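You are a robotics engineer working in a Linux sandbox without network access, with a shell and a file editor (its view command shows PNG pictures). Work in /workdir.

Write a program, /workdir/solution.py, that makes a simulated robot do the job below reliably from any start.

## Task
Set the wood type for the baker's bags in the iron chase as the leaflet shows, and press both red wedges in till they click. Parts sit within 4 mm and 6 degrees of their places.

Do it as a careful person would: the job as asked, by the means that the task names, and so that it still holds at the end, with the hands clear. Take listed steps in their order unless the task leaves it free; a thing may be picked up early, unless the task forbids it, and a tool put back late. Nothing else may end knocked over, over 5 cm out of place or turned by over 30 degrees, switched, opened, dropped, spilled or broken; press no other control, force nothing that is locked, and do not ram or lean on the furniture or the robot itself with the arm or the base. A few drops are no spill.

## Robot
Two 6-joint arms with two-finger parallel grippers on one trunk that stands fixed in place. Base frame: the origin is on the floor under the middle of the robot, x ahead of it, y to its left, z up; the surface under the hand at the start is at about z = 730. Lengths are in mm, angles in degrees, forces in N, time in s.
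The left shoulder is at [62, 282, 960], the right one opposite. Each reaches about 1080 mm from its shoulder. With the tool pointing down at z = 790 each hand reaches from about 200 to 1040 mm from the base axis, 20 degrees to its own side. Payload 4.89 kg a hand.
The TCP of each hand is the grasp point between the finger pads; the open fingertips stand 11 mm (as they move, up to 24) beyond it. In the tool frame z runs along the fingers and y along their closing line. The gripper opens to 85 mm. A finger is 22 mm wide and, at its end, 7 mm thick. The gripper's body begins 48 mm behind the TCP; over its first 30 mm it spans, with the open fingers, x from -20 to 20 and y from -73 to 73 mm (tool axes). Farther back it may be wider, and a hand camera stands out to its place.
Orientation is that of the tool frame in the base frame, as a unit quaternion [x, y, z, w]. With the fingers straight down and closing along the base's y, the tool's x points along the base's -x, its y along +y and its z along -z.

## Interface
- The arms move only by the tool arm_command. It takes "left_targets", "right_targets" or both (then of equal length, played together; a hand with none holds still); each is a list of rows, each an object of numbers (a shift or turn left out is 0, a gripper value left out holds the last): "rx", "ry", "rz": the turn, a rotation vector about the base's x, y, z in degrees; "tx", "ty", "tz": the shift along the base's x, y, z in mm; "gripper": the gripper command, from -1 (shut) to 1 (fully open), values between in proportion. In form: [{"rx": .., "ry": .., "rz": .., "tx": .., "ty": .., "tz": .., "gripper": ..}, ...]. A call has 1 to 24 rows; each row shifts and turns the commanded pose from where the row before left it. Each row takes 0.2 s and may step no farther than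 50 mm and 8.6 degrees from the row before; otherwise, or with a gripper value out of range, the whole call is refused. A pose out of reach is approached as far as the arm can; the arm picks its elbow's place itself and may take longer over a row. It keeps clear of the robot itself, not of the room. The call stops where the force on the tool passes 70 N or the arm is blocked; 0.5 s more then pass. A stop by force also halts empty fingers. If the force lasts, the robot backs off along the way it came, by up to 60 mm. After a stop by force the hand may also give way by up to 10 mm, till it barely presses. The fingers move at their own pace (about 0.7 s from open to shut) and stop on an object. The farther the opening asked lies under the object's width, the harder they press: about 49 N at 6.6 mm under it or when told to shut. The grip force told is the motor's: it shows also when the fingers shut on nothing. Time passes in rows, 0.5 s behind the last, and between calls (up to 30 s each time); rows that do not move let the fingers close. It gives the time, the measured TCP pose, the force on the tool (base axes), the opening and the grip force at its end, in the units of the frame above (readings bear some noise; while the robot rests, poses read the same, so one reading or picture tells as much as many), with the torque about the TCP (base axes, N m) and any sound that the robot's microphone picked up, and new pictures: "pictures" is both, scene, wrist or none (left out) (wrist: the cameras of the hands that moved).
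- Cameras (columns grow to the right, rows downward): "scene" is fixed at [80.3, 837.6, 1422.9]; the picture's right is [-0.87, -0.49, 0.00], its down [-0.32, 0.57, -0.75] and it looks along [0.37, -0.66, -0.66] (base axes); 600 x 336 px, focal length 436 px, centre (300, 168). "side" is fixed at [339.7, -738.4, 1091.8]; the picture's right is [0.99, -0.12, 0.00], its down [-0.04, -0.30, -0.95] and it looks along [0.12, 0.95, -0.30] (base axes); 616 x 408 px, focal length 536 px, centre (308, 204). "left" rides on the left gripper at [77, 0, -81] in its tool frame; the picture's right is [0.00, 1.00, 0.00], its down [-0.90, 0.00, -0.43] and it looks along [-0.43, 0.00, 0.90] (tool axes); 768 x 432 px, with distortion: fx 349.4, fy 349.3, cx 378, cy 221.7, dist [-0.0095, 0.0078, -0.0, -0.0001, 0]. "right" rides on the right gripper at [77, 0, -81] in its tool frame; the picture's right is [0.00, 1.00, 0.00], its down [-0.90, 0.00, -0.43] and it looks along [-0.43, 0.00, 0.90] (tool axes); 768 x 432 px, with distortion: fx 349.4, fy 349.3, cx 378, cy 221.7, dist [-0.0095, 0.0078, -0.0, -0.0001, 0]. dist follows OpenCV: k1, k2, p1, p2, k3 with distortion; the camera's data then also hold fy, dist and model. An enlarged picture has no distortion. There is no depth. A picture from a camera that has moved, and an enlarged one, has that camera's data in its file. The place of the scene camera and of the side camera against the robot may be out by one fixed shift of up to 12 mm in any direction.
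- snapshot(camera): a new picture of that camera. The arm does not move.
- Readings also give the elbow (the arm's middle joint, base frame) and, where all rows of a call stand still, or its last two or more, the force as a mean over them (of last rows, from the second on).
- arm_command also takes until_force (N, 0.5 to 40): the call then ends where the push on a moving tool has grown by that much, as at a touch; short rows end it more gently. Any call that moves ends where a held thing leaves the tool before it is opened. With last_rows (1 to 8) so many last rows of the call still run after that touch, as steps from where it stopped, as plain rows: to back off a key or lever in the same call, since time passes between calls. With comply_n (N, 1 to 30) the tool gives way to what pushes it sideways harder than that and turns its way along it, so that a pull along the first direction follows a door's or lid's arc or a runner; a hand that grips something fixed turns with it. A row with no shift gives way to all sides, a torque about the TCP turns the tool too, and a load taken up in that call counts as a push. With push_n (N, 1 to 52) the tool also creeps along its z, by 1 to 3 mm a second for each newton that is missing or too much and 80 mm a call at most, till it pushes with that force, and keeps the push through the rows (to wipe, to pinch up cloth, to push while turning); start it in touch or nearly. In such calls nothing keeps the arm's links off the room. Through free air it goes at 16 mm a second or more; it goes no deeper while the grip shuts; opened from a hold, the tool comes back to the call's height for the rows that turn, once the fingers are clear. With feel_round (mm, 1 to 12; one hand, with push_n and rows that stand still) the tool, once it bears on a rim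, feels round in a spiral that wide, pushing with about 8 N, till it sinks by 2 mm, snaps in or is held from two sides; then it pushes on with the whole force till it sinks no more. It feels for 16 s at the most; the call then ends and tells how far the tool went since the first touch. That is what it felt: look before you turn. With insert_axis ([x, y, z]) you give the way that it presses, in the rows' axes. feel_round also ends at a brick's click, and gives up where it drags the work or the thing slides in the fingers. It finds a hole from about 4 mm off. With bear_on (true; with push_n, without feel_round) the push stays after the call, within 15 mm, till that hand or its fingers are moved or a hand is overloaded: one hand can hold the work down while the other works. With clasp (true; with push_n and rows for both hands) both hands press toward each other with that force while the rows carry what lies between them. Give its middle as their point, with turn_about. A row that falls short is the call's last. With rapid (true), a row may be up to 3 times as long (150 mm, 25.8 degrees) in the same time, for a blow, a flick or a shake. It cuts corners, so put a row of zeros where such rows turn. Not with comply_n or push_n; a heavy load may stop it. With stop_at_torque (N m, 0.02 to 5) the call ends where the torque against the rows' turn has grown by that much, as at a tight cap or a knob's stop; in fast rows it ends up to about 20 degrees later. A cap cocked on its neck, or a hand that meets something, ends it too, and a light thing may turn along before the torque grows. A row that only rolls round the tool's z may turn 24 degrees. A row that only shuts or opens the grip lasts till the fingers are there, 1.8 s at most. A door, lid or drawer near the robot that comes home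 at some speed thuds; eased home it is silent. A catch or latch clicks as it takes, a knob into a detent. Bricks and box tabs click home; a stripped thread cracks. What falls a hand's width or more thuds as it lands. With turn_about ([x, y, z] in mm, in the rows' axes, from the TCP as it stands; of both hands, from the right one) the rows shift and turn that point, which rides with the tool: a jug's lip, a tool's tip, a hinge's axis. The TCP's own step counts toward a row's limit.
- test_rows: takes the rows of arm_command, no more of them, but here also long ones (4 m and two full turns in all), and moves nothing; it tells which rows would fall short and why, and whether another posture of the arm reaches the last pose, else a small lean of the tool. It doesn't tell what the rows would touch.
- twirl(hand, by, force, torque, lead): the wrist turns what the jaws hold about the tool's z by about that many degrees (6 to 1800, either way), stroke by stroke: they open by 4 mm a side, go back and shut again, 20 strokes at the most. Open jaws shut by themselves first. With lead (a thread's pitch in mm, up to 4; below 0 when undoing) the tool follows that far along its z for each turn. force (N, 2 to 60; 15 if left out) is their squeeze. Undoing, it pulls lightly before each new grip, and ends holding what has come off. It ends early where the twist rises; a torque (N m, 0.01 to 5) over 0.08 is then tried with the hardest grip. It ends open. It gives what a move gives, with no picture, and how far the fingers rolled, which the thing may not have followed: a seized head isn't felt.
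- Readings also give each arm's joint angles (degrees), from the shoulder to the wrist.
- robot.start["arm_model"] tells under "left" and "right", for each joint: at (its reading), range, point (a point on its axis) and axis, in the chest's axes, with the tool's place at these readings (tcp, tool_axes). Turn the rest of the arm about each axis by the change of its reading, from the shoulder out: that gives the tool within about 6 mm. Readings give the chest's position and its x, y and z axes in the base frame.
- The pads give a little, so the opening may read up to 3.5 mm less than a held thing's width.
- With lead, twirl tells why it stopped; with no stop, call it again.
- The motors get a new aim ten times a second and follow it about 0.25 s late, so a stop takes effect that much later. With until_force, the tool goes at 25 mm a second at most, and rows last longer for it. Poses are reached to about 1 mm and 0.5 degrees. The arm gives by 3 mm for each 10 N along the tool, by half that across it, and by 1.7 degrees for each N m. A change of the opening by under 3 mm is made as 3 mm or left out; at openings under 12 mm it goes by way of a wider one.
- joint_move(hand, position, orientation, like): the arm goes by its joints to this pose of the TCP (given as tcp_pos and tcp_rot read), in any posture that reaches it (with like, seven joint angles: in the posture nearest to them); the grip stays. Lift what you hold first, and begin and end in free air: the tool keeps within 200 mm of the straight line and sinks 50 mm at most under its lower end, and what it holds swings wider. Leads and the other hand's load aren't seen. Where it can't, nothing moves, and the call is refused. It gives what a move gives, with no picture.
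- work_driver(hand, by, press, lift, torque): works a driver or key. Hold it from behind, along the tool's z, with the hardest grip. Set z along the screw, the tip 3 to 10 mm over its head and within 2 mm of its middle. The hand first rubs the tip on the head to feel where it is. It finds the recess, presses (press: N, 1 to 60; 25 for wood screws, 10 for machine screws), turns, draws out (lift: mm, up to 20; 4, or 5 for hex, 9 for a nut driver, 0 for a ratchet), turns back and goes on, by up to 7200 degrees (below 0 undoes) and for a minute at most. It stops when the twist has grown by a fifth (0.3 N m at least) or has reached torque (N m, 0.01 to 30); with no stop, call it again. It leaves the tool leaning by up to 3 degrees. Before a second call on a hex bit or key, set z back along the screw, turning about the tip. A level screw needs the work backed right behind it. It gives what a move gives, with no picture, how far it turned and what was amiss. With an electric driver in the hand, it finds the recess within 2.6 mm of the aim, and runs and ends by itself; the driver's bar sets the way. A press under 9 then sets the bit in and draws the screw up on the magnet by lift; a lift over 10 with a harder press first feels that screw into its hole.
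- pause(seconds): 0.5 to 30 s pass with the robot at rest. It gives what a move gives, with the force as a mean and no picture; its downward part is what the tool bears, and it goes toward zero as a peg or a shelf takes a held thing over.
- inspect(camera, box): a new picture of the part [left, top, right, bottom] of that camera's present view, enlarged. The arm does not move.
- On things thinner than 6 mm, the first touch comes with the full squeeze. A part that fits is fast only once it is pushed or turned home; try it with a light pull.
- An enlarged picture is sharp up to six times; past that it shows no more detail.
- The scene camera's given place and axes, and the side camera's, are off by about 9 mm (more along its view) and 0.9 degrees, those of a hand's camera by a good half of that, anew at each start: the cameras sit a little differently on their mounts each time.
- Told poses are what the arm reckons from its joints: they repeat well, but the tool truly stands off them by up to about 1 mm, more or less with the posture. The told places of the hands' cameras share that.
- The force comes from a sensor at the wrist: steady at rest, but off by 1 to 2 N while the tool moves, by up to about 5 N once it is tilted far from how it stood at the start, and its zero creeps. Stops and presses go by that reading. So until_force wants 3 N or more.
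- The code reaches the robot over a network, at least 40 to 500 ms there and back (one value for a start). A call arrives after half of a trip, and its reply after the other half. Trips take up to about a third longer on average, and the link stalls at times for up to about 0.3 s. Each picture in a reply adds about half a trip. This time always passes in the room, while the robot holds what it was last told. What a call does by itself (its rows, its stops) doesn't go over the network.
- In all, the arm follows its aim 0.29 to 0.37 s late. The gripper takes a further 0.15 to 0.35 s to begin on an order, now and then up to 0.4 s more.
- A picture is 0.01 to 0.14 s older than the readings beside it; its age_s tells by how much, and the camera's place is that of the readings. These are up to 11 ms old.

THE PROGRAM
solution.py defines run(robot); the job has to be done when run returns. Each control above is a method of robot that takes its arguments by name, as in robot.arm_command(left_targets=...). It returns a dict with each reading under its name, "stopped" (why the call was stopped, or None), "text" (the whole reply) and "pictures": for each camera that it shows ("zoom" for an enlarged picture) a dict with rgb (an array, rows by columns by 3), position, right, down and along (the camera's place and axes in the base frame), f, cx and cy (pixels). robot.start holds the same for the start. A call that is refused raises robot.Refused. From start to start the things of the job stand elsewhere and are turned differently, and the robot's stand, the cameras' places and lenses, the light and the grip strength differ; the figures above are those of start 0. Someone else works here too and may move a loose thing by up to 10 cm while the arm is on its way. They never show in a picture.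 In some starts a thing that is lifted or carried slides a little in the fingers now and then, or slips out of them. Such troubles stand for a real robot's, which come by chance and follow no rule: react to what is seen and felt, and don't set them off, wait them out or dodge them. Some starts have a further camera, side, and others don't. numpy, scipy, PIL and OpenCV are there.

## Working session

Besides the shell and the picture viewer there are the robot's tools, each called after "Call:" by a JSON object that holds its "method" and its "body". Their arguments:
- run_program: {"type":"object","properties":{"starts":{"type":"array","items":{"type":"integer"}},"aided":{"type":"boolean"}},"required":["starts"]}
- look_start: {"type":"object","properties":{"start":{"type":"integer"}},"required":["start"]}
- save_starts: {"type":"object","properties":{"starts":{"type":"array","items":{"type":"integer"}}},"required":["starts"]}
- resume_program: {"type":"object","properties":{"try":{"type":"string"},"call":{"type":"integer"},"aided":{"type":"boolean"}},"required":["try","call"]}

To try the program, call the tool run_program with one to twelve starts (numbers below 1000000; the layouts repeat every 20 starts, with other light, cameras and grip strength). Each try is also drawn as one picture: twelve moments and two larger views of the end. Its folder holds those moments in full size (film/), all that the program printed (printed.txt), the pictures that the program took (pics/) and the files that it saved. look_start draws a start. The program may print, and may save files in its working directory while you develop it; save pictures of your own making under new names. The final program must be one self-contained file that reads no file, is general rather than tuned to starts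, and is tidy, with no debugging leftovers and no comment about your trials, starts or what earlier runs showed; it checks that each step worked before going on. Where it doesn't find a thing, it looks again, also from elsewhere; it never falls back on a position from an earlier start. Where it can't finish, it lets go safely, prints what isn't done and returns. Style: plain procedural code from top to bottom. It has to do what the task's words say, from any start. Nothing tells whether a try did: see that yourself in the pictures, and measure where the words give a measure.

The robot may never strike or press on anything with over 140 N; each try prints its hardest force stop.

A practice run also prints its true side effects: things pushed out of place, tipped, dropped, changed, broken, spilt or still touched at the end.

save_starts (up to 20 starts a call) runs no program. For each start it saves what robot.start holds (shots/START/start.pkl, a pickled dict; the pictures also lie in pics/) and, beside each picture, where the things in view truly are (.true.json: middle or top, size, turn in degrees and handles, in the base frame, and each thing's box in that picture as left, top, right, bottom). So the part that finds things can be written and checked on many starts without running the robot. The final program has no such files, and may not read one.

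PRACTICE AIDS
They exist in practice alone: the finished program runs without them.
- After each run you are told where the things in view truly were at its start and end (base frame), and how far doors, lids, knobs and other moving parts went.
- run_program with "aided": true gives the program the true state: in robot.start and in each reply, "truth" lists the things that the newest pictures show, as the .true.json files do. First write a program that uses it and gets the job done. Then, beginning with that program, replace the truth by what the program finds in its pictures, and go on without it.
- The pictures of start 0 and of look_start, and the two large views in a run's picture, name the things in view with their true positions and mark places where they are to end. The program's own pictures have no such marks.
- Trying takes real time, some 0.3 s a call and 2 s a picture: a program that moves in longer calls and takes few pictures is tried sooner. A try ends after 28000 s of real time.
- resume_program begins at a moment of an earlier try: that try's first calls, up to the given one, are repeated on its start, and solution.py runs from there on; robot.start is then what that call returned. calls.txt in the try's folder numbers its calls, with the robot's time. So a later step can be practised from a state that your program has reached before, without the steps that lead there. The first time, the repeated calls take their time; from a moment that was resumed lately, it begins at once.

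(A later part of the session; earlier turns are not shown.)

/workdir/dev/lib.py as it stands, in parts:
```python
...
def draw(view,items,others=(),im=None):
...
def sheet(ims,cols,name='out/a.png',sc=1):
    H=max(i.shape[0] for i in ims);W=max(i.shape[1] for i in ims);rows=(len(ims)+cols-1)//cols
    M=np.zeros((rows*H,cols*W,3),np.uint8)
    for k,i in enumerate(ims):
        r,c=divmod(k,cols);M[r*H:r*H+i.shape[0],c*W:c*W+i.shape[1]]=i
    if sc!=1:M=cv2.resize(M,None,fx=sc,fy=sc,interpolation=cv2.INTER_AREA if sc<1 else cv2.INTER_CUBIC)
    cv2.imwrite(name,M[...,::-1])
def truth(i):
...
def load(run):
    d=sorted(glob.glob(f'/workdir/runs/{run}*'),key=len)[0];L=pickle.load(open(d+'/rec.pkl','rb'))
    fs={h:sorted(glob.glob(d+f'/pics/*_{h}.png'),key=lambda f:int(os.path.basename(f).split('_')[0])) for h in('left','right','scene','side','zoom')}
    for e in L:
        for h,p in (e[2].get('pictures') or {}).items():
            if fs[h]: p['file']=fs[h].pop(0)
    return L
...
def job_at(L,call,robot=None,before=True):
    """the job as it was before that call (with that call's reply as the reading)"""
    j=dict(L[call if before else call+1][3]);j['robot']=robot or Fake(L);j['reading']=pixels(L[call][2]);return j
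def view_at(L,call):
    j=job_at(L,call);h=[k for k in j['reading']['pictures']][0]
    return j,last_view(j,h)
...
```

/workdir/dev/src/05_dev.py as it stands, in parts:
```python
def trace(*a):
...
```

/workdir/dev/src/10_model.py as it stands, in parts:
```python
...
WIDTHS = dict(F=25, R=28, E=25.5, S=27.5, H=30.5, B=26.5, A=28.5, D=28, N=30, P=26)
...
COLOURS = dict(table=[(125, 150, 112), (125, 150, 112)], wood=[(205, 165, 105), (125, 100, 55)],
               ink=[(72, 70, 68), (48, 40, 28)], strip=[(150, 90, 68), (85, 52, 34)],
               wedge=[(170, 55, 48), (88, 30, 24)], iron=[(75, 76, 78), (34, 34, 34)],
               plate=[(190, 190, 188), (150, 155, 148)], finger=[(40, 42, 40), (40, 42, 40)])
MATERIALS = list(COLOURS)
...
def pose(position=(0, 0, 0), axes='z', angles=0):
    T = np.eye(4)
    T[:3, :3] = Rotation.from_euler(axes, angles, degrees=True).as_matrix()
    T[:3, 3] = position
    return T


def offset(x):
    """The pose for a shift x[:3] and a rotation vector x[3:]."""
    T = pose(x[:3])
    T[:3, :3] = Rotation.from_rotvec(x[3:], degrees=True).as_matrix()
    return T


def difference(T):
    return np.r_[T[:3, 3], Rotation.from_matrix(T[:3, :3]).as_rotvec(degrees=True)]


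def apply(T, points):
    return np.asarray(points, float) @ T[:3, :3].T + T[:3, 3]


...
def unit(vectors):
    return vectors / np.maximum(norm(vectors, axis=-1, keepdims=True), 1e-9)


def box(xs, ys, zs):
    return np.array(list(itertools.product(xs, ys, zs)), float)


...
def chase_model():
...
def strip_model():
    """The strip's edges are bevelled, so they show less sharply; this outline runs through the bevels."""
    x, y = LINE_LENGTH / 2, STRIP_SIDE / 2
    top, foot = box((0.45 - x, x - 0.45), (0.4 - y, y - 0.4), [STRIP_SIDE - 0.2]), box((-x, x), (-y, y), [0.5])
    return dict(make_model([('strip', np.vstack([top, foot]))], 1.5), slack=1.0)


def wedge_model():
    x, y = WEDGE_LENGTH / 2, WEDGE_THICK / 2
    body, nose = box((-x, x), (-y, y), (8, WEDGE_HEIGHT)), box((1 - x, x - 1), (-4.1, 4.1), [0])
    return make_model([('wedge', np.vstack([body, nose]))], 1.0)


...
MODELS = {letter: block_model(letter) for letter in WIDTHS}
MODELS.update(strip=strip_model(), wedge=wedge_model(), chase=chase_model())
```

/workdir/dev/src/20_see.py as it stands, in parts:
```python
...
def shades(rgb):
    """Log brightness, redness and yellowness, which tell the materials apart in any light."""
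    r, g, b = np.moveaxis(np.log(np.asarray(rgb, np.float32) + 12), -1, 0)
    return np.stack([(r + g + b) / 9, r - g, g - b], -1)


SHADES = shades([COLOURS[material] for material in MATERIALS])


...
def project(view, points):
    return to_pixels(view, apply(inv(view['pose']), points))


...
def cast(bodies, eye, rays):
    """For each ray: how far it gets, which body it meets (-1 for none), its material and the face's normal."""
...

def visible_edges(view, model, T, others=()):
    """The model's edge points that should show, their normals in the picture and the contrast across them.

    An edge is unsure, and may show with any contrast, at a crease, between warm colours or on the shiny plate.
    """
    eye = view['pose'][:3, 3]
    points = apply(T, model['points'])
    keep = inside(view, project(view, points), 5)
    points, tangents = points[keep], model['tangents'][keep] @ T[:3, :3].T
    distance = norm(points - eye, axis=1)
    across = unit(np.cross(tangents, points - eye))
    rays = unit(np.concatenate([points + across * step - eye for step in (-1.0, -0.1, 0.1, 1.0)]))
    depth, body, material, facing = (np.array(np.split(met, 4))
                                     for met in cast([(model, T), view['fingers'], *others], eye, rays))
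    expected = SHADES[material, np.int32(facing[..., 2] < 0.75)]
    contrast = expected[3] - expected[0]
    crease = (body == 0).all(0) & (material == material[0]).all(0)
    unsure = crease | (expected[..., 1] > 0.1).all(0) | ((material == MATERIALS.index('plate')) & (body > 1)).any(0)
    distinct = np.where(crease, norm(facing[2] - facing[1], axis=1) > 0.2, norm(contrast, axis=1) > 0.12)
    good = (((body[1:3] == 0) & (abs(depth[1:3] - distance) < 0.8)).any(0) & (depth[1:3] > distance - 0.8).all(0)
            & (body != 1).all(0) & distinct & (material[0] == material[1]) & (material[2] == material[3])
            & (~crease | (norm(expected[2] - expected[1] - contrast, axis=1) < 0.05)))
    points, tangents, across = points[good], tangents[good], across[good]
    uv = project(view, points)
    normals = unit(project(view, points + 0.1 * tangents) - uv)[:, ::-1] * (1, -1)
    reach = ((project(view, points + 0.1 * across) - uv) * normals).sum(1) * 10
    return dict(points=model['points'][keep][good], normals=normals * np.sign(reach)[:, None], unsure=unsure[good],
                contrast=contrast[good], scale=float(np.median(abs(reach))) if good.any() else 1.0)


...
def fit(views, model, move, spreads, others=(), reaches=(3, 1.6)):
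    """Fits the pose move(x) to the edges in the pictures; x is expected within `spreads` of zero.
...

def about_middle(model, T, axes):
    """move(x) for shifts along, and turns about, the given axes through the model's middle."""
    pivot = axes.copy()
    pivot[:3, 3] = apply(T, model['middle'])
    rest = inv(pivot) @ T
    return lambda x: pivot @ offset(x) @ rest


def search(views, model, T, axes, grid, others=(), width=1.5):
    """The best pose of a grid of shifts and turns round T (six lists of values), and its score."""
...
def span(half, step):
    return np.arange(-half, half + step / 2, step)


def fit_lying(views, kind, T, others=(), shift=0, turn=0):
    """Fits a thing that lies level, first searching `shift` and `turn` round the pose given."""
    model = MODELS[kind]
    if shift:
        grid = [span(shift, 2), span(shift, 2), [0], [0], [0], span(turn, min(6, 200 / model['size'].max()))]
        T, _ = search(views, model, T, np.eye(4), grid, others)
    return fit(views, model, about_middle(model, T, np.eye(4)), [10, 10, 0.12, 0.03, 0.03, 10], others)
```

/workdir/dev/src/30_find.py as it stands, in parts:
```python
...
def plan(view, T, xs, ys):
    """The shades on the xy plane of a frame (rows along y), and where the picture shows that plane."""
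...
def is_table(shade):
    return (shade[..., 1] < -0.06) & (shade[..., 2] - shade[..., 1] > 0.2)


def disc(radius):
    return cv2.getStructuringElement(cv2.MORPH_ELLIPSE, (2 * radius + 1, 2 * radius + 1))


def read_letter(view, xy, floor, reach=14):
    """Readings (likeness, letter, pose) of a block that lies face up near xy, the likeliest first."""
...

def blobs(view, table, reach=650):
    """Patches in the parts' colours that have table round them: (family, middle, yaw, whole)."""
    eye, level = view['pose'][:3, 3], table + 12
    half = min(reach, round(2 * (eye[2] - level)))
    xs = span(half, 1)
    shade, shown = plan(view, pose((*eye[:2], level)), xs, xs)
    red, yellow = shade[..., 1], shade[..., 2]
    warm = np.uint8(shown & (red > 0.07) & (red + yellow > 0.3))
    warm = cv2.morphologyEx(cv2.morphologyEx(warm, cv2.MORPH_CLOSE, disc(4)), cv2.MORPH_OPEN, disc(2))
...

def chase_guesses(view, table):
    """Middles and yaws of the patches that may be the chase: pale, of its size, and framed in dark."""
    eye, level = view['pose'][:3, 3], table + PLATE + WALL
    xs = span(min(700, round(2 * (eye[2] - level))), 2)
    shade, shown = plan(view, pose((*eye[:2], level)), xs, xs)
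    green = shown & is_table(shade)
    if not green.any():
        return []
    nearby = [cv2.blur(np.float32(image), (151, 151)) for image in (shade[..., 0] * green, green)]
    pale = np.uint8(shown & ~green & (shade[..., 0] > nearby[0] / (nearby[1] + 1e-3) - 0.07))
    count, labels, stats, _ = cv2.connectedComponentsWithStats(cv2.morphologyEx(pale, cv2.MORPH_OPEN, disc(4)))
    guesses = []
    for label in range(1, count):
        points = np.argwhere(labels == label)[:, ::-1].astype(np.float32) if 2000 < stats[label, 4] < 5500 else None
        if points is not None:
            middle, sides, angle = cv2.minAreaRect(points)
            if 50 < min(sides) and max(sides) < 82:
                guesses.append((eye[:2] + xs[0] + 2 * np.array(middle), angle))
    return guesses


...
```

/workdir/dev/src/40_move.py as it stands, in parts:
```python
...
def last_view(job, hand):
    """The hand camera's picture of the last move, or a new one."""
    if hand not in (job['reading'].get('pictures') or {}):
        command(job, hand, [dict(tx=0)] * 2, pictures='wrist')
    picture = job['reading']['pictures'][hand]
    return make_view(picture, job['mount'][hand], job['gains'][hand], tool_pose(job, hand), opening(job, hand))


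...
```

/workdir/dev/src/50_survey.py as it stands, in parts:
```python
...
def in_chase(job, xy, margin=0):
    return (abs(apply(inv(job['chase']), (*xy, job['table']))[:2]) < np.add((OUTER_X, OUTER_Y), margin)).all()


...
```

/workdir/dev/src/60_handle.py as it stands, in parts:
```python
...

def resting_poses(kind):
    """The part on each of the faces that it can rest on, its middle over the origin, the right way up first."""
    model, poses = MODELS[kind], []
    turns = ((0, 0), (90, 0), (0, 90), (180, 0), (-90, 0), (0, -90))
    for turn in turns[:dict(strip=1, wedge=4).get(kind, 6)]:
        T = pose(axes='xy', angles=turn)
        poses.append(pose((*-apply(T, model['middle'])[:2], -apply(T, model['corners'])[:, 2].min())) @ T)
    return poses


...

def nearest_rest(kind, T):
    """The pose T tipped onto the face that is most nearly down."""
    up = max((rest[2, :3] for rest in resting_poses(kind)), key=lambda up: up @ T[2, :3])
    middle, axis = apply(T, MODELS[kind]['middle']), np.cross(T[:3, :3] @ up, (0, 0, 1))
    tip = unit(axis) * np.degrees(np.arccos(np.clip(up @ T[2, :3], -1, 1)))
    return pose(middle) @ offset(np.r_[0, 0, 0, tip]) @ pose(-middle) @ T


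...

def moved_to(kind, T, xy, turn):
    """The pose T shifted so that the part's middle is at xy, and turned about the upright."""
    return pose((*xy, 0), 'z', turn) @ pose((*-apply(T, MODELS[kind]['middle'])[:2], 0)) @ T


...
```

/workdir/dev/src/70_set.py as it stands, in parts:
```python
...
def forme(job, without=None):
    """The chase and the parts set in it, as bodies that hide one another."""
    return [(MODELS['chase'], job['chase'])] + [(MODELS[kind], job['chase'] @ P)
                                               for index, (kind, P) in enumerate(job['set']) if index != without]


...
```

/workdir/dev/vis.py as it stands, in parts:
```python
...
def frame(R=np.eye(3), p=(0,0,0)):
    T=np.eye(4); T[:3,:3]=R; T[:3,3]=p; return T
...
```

```bash
cd /workdir && cp -r dev/src dev/src_v1 && python - <<'E'
import re
def sub(f,a,b,n=1):
    s=open('dev/src/'+f).read()
    assert s.count(a)>=1,(f,a)
    open('dev/src/'+f,'w').write(s.replace(a,b) if n==0 else s.replace(a,b,n))
# ---- model
sub('10_model.py','''MODELS.update(strip=strip_model(), wedge=wedge_model(), chase=chase_model())
''','''MODELS.update(strip=strip_model(), wedge=wedge_model(), chase=chase_model())


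def middle_of(kind, T):
    return apply(T, MODELS[kind]['middle'])


def extent(kind, direction):
    """The part's size along a direction of its own frame."""
    return float(np.ptp(MODELS[kind]['corners'] @ direction))


def resting_poses(kind):
    """The part on each of the faces that it can rest on, its middle over the origin, the right way up first."""
    turns = ((0, 0), (90, 0), (0, 90), (180, 0), (-90, 0), (0, -90))[:dict(strip=1, wedge=4).get(kind, 6)]
    return [pose((*-middle_of(kind, T)[:2], -apply(T, MODELS[kind]['corners'])[:, 2].min())) @ T
            for T in (pose(axes='xy', angles=turn) for turn in turns)]


def twins(kind, T):
    """The poses in which the part looks just as it does at T."""
    middle = MODELS[kind]['middle']
    yaws = (0, 180) if kind in ('S', 'H', 'N', 'strip', 'wedge') else (0,)
    rolls = (0, 90, 180, 270) if kind == 'strip' else (0,)
    return [T @ pose(middle, 'xz', turn) @ pose(-middle) for turn in itertools.product(rolls, yaws)]


def moved_to(kind, T, xy, turn):
    """The pose T shifted so that the part's middle is at xy, and turned about the upright."""
    return pose((*xy, 0), 'z', turn) @ pose((*-middle_of(kind, T)[:2], 0)) @ T


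def nearest_rest(kind, T):
    """The pose T tipped onto the face that is most nearly down."""
    up = max(np.vstack([T[:3, :3].T, -T[:3, :3].T]), key=lambda axis: axis[2])
    tip = unit(np.cross(up, (0, 0, 1))) * np.degrees(np.arccos(min(up[2], 1)))
    return offset(np.r_[middle_of(kind, T), tip]) @ pose(-middle_of(kind, T)) @ T
''')
# ---- see
sub('20_see.py','''SHADES = shades([COLOURS[material] for material in MATERIALS])
''','''def hues(shade):
    """The index in HUES of each shade."""
    red, yellow = shade[..., 1], shade[..., 2]
    green, warm = (red < -0.06) & (yellow - red > 0.2), (red > 0.07) & (red + yellow > 0.3)
    return np.select([green, ~warm, yellow > red, red - yellow < 0.35], [0, 1, 2, 3], 4)


HUES = ('table', 'grey', 'block', 'strip', 'wedge')
SHADES = shades([COLOURS[material] for material in MATERIALS])
''')
sub('20_see.py','''def visible_edges(''','''def surface(bodies, xy, floor):
    """The height of the uppermost of the bodies, or of the floor, at each of the points."""
    points = np.insert(np.reshape(xy, (-1, 2)).astype(float), 2, floor, axis=1)
    eye = points.mean(0) + (0, 0, 1e5)
    rays = unit(points - eye)
    return np.maximum(eye[2] + cast(bodies, eye, rays)[0] * rays[:, 2], floor).reshape(np.shape(xy)[:-1])


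def visible_edges(''')
sub('20_see.py','''def about_middle(''','''def refit(views, model, move, spreads, others=()):
    """Fits a pose that is likely right already; a fit that reaches for farther edges has to be clearly better."""
    near, far = (fit(views, model, move, spreads, others, reaches) for reaches in ((1.2,), (3, 1.6)))
    return far if far[1] > near[1] + 0.02 else near


def about_middle(''')
sub('20_see.py','return fit(views, model, about_middle(model, T, np.eye(4)), [10, 10, 0.12','return refit(views, model, about_middle(model, T, np.eye(4)), [10, 10, 0.12')
# ---- find
sub('30_find.py','''    return (shade[..., 1] < -0.06) & (shade[..., 2] - shade[..., 1] > 0.2)''','''    return hues(shade) == 0''')
s=open('dev/src/30_find.py').read()
a,b=s.index('def blobs('),s.index('def chase_guesses')
s=s[:a]+'''def blobs(view, table):
    """The patches in the parts' colours that have table round them."""
    eye = view['pose'][:3, 3]
    xs = span(min(650, round(2 * (eye[2] - table - 12))), 1)
    shade, shown = plan(view, pose((*eye[:2], table + 12)), xs, xs)
    hue, found = np.where(shown, hues(shade), -1), []
    for family in HUES[2:]:
        mask = cv2.medianBlur(np.uint8(hue == HUES.index(family)), 3)
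        mask = cv2.morphologyEx(cv2.morphologyEx(mask, cv2.MORPH_CLOSE, disc(4)), cv2.MORPH_OPEN, disc(3))
        count, labels, stats, _ = cv2.connectedComponentsWithStats(mask)
        for label in np.flatnonzero((200 < stats[:, 4]) & (stats[:, 4] < 7000)):
            left, top, width, height, _ = stats[label]
            window = np.s_[max(top - 16, 0):top + height + 16, max(left - 16, 0):left + width + 16]
            patch = np.uint8(labels[window] == label)
            ring = hue[window][(cv2.dilate(patch, disc(15)) > cv2.dilate(patch, disc(5))) & shown[window]]
            middle, sides, angle = cv2.minAreaRect(np.argwhere(patch)[:, ::-1].astype(np.float32))
            if (ring == 0).sum() > 0.45 * len(ring) and (family != 'strip' or max(sides) > 70):
                found.append(dict(family=family, xy=eye[:2] + xs[0] + middle + (window[1].start, window[0].start),
                                  yaw=angle + 90 * (sides[1] > sides[0]), length=max(sides),
                                  whole=shown[window][cv2.dilate(patch, disc(3)) > 0].all()))
    return found


def identify(view, blob, table):
    """The things in a patch, each with its likeliest kind and pose and with the odds of other kinds."""
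    family, things = blob['family'], []
    readings = read_letter(view, blob['xy'], table, max(14, blob['length'] // 2 - 12)) if family == 'block' else []
    for best, letter, T in readings:
        if best > 0.72 and all(norm(T[:2, 3] - thing['xy']) > 23 for thing in things):
            odds = {other: likeness - best for likeness, other, near in readings if norm(near[:2, 3] - T[:2, 3]) < 12}
            things.append(dict(blob, xy=T[:2, 3], kind=letter, pose=T, odds=odds))
    kind = 'D' if family == 'block' else family
    T = pose((*blob['xy'], table), 'z', blob['yaw'] + 90 * (kind == 'D')) @ resting_poses(kind)[int(kind == 'wedge')]
    return things or [dict(blob, kind=kind, pose=T, odds=dict.fromkeys(WIDTHS, -0.1) if kind == 'D' else {kind: 0})]


def examine(view, kind, xy, floor):
    """The pose of the part of that kind that rests near xy, or None."""
    if kind in WIDTHS:
        likeness, letter, T = read_letter(view, xy, floor)[0]
        if likeness > 0.72:
            T, quality = fit_lying([view], letter, T, (), 2, 6)
            trace('examine', kind, 'read', letter, likeness, quality, difference(T))
            return T if letter == kind and quality > 0.6 else None
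    grid = [span(10, 2), span(10, 2), [0], [0], [0], span(15, 3 if kind == 'strip' else 6)]
    guesses = [search([view], MODELS[kind], pose((*xy, floor), 'z', yaw) @ rest, np.eye(4), grid)
               for rest in resting_poses(kind) for yaw in range(0, 360, 30)]
    fits = [fit_lying([view], kind, T) for T, _ in sorted(guesses, key=lambda guess: -guess[1])[:8]]
    T, quality = max(fits, key=lambda found: found[1])
    trace('examine', kind, [(round(q, 2), round(t[2, 2])) for t, q in fits], difference(T))
    return T if quality > 0.65 else None


def skin(kind, step):
    """Points spread evenly over the part, taken from its middle, with their normals and hues."""
    model, patches = MODELS[kind], []
    lines = [(np.arange(n) + 0.5) * size / n - size / 2 for size in model['size'] for n in [round(size / step)]]
    for axis, side in itertools.product(range(3), (-1, 1)):
        eye = model['middle'] + 1e5 * side * np.eye(3)[axis]
        rays = unit(model['middle'] + box(*lines[:axis], [0], *lines[axis + 1:]) - eye)
        depth, body, material, facing = cast([(model, np.eye(4))], eye, rays)
        met = (body == 0) & (side * facing[:, axis] > 0.7)
        patches.append((eye + rays[met] * depth[met, None] - model['middle'], facing[met], hues(SHADES[material[met], 0])))
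    return [np.concatenate(column) for column in zip(*patches)]


def evidence(view, bodies, floor):
    """For every second pixel: what a part of each hue would explain better than the bodies do, and their point."""
    seen, eye = hues(view['shades'][::2, ::2]), view['pose'][:3, 3]
    pixels = np.indices(seen.shape)[::-1].reshape(2, -1, 1).transpose(1, 2, 0) * 2
    flat = cv2.undistortPoints((pixels - view['centre']) / view['focal'], np.eye(3), view['dist'])[:, 0]
    rays = unit(np.insert(flat, 2, 1, axis=1)) @ view['pose'][:3, :3].T
    depth, body, material, _ = cast([view['fingers'], *bodies], eye, rays)
    depth = np.minimum(depth, (floor - eye[2]) / np.minimum(rays[:, 2], -0.05))
    explained = hues(SHADES[:, 0])[material] == seen.ravel()
    gains = ((seen.ravel() == np.arange(len(HUES))[:, None]) * 1.0 - explained) * (body != 0)
    gains = gains.reshape(-1, *seen.shape)
    gains[:, [0, -1]] = gains[:, :, [0, -1]] = 0
    return gains, (eye + rays * depth[:, None]).reshape(*seen.shape, 3)


def locate(views, kind, bodies, floor, centre, radius):
    """The pose of a part that has fallen any way up among the bodies, and the share of it that they don't explain.

    Poses are drawn at random, dropped onto the bodies, rated by the pictures' colours, and the best varied.
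    """
    model, random = MODELS[kind], np.random.default_rng(0)
    points, normals, hue = skin(kind, 2.5 if kind == 'wedge' else 4)
    tips = np.vstack([points, model['solids'][0] - model['middle']])
    maps = [(view, *evidence(view, bodies, floor)) for view in views]
    xs = span(radius + 90, 1.5)
    ground = cv2.erode(surface(bodies, np.stack(np.meshgrid(xs, xs), -1) + centre, floor), np.ones((3, 3)))

    def rate(xy, turns):
        backwards = turns.transpose(0, 2, 1)
        world, facing = tips @ backwards + np.insert(xy, 2, 0, axis=1)[:, None], normals @ backwards
        cells = np.clip(np.int32((world[..., :2] - centre - xs[0]) / 1.5 + 0.5), 0, len(xs) - 1)
        z = (ground[cells[..., 1], cells[..., 0]] - world[..., 2]).max(1)
        world, total = world[:, :len(points)] + z[:, None, None] * (0, 0, 1), 0
        for view, gains, behind in maps:
            u, v = np.clip(np.int32(project(view, world) / 2 + 0.5), 0, np.subtract(gains.shape[:0:-1], 1)).T
            shown = np.maximum((facing * unit(view['pose'][:3, 3] - world)).sum(2), 0)
            total += (shown * gains[hue, v.T, u.T] * (world[..., 2] > behind[v.T, u.T, 2] - 2)).mean(1)
        return 4 * total / len(maps) * (norm(xy - centre, axis=1) < radius), z

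    def spins(count, tilt, turn):
        spread = np.where(random.random((count, 1)) < 0.5, (0, 0, turn), (tilt, tilt, turn))
        return Rotation.from_rotvec(random.normal(size=(count, 3)) * spread, degrees=True).as_matrix()

    odd = np.vstack([behind[gains[hue[0]] > 0][:, :2] for _, gains, behind in maps])
    odd = np.vstack([odd[norm(odd - centre, axis=1) < radius], centre])
    rests = np.array([rest[:3, :3] for rest in resting_poses(kind)])
    flips, lean = Rotation.create_group('O' if len(rests) > 1 else 'C4', 'X').as_matrix(), 120 / model['size'].max()
    xy = random.choice(odd, 8000) + random.normal(0, 8, (8000, 2))
    turns = spins(8000, 7 * lean, 0) @ spins(8000, 0, 360) @ random.choice(rests, 8000)
    for spread in np.geomspace(6, 0.4, 14):
        shares, z = np.hstack([rate(xy[i:i + 500], turns[i:i + 500]) for i in range(0, len(xy), 500)])
        best = np.argsort(-shares)[:100]
        T, share = pose((*xy[best[0]], z[best[0]])), shares[best[0]]
        T[:3, :3] = turns[best[0]]
        varied = spins(1900, lean * spread, lean * spread) @ turns[best].repeat(19, 0)
        varied[::4] = varied[::4] @ random.choice(flips, 475)
        xy = np.vstack([xy[best], xy[best].repeat(19, 0) + random.normal(0, spread, (1900, 2))])
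        turns = np.vstack([turns[best], varied])
    return max(twins(kind, T @ pose(-model['middle'])), key=lambda twin: twin[2, 2]), share


'''+s[b:]
open('dev/src/30_find.py','w').write(s)
s=open('dev/src/60_handle.py').read()
for fn in ('resting_poses','examine','extent','nearest_rest','moved_to'):
    s=re.sub(r'def %s\(.*?\n\n\n'%fn,'',s,1,flags=re.S)
open('dev/src/60_handle.py','w').write(s)
E
cat > dev/t7.py <<'E'
import sys,re,time; sys.path.insert(0,'dev')
from lib import *
L=load('012_start1')
j,v=view_at(L,253);T=v['tool']@inv(j['held']['grip']);M=MODELS['strip']
T2,q=refit([v],M,about_middle(M,T,v['tool']),[5,.3,3,.1,.7,.2],forme(j));print(q,difference(inv(T)@T2))
j,v=view_at(L,261);j=job_at(L,261,before=False);j['set']=j['set'][:11]
t=time.time();T,s=locate([v],'strip',forme(j),j['table'],j['chase'][:2,3],120);print(s,difference(inv(j['chase'])@T),time.time()-t)
ims=[draw(v,[('strip',T)],forme(j))]
T,s=locate([v],'R',forme(j)+[(MODELS['strip'],T)],j['table'],j['chase'][:2,3],110);print('none',s,difference(inv(j['chase'])@T))
L=load('012_start3');j,v=view_at(L,84)
t=time.time();T,s=locate([v],'E',forme(j),j['table'],j['chase'][:2,3],110);print(s,difference(inv(j['chase'])@T),time.time()-t)
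ims.append(draw(v,[('E',T)],forme(j)))
sheet(ims,2)
# blobs on the overview pictures
for run,i in (('012_start1',1),('012_start2',2),('012_start3',3),('012_start11',11),('011_start0',0)):
    L=load(run)
    if len(L)<40 or not L[1][2].get('pictures'):continue
    j=job_at(L,35);tr=[t for t in truth(i) if t[0] in WIDTHS or t[0] in('wedge','strip')];found=[]
    for c in range(1,8):
        if not L[c][2].get('pictures'):continue
        j['reading']=pixels(L[c][2]);v=last_view(j,list(L[c][2]['pictures'])[0])
        for b in blobs(v,j['table']):
            if not in_chase(j,b['xy'],8):found+=identify(v,b,j['table'])
    print(run,'missed',[t[0] for t in tr if not any(f['kind']==t[0] and norm(f['xy']-t[1][:2])<12 for f in found)],'wrong',[(f['kind'],f['xy'].round(),f['whole'],len(f['odds'])) for f in found if not any(f['kind']==t[0] and norm(f['xy']-t[1][:2])<15 for t in tr)])
E
python dev/t7.py
```

```text
0.9676064925951003 [-0.53  0.    0.84  0.    0.78 -0.02]
0.9860006084392892 [  3.13 -42.78   6.72  12.55  -4.41   0.89] 6.844821214675903
none 0.06886433605743669 [ 31.97  15.48  42.5  -63.78  20.73  36.97]
0.7353708679494645 [ 3.07 43.2   4.07  1.51  6.74  1.87] 3.189849615097046
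012_start1 missed [] wrong [('P', array([ 590., -107.]), np.False_, 8), ('D', array([ 802., -187.]), np.False_, 10), ('D', array([765., -98.]), np.True_, 10), ('P', array([ 589., -106.]), np.True_, 8), ('P', array([ 590., -105.]), np.True_, 7), ('D', array([767., -97.]), np.False_, 10), ('D', array([693., 252.]), np.True_, 10)]
012_start2 missed [] wrong [('D', array([721., 301.]), np.False_, 10), ('D', array([ 744., -113.]), np.True_, 10), ('N', array([722., -54.]), np.True_, 5), ('D', array([ 731., -208.]), np.False_, 10), ('N', array([722., -54.]), np.True_, 4), ('D', array([ 743., -112.]), np.False_, 10), ('N', array([720., -54.]), np.False_, 5)]
012_start3 missed [] wrong [('P', array([ 594., -102.]), np.False_, 10), ('P', array([ 595., -106.]), np.False_, 3), ('D', array([ 851., -726.]), np.False_, 10), ('D', array([ 918., -670.]), np.False_, 10), ('P', array([ 588., -107.]), np.True_, 7), ('D', array([733., 172.]), np.False_, 10), ('D', array([731., 248.]), np.False_, 10)]
012_start11 missed [] wrong [('D', array([744., 234.]), np.False_, 10), ('D', array([ 876., -219.]), np.False_, 10), ('D', array([ 660., -140.]), np.False_, 10), ('D', array([ 411., -734.]), np.False_, 10), ('P', array([ 641., -206.]), np.True_, 8), ('D', array([ 834., -760.]), np.False_, 10), ('P', array([ 641., -204.]), np.True_, 8), ('D', array([ 875., -230.]), np.False_, 10), ('P', array([802., 161.]), np.False_, 5)]<stdin>:210: DeprecationWarning: 'count' is passed as positional argument
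```

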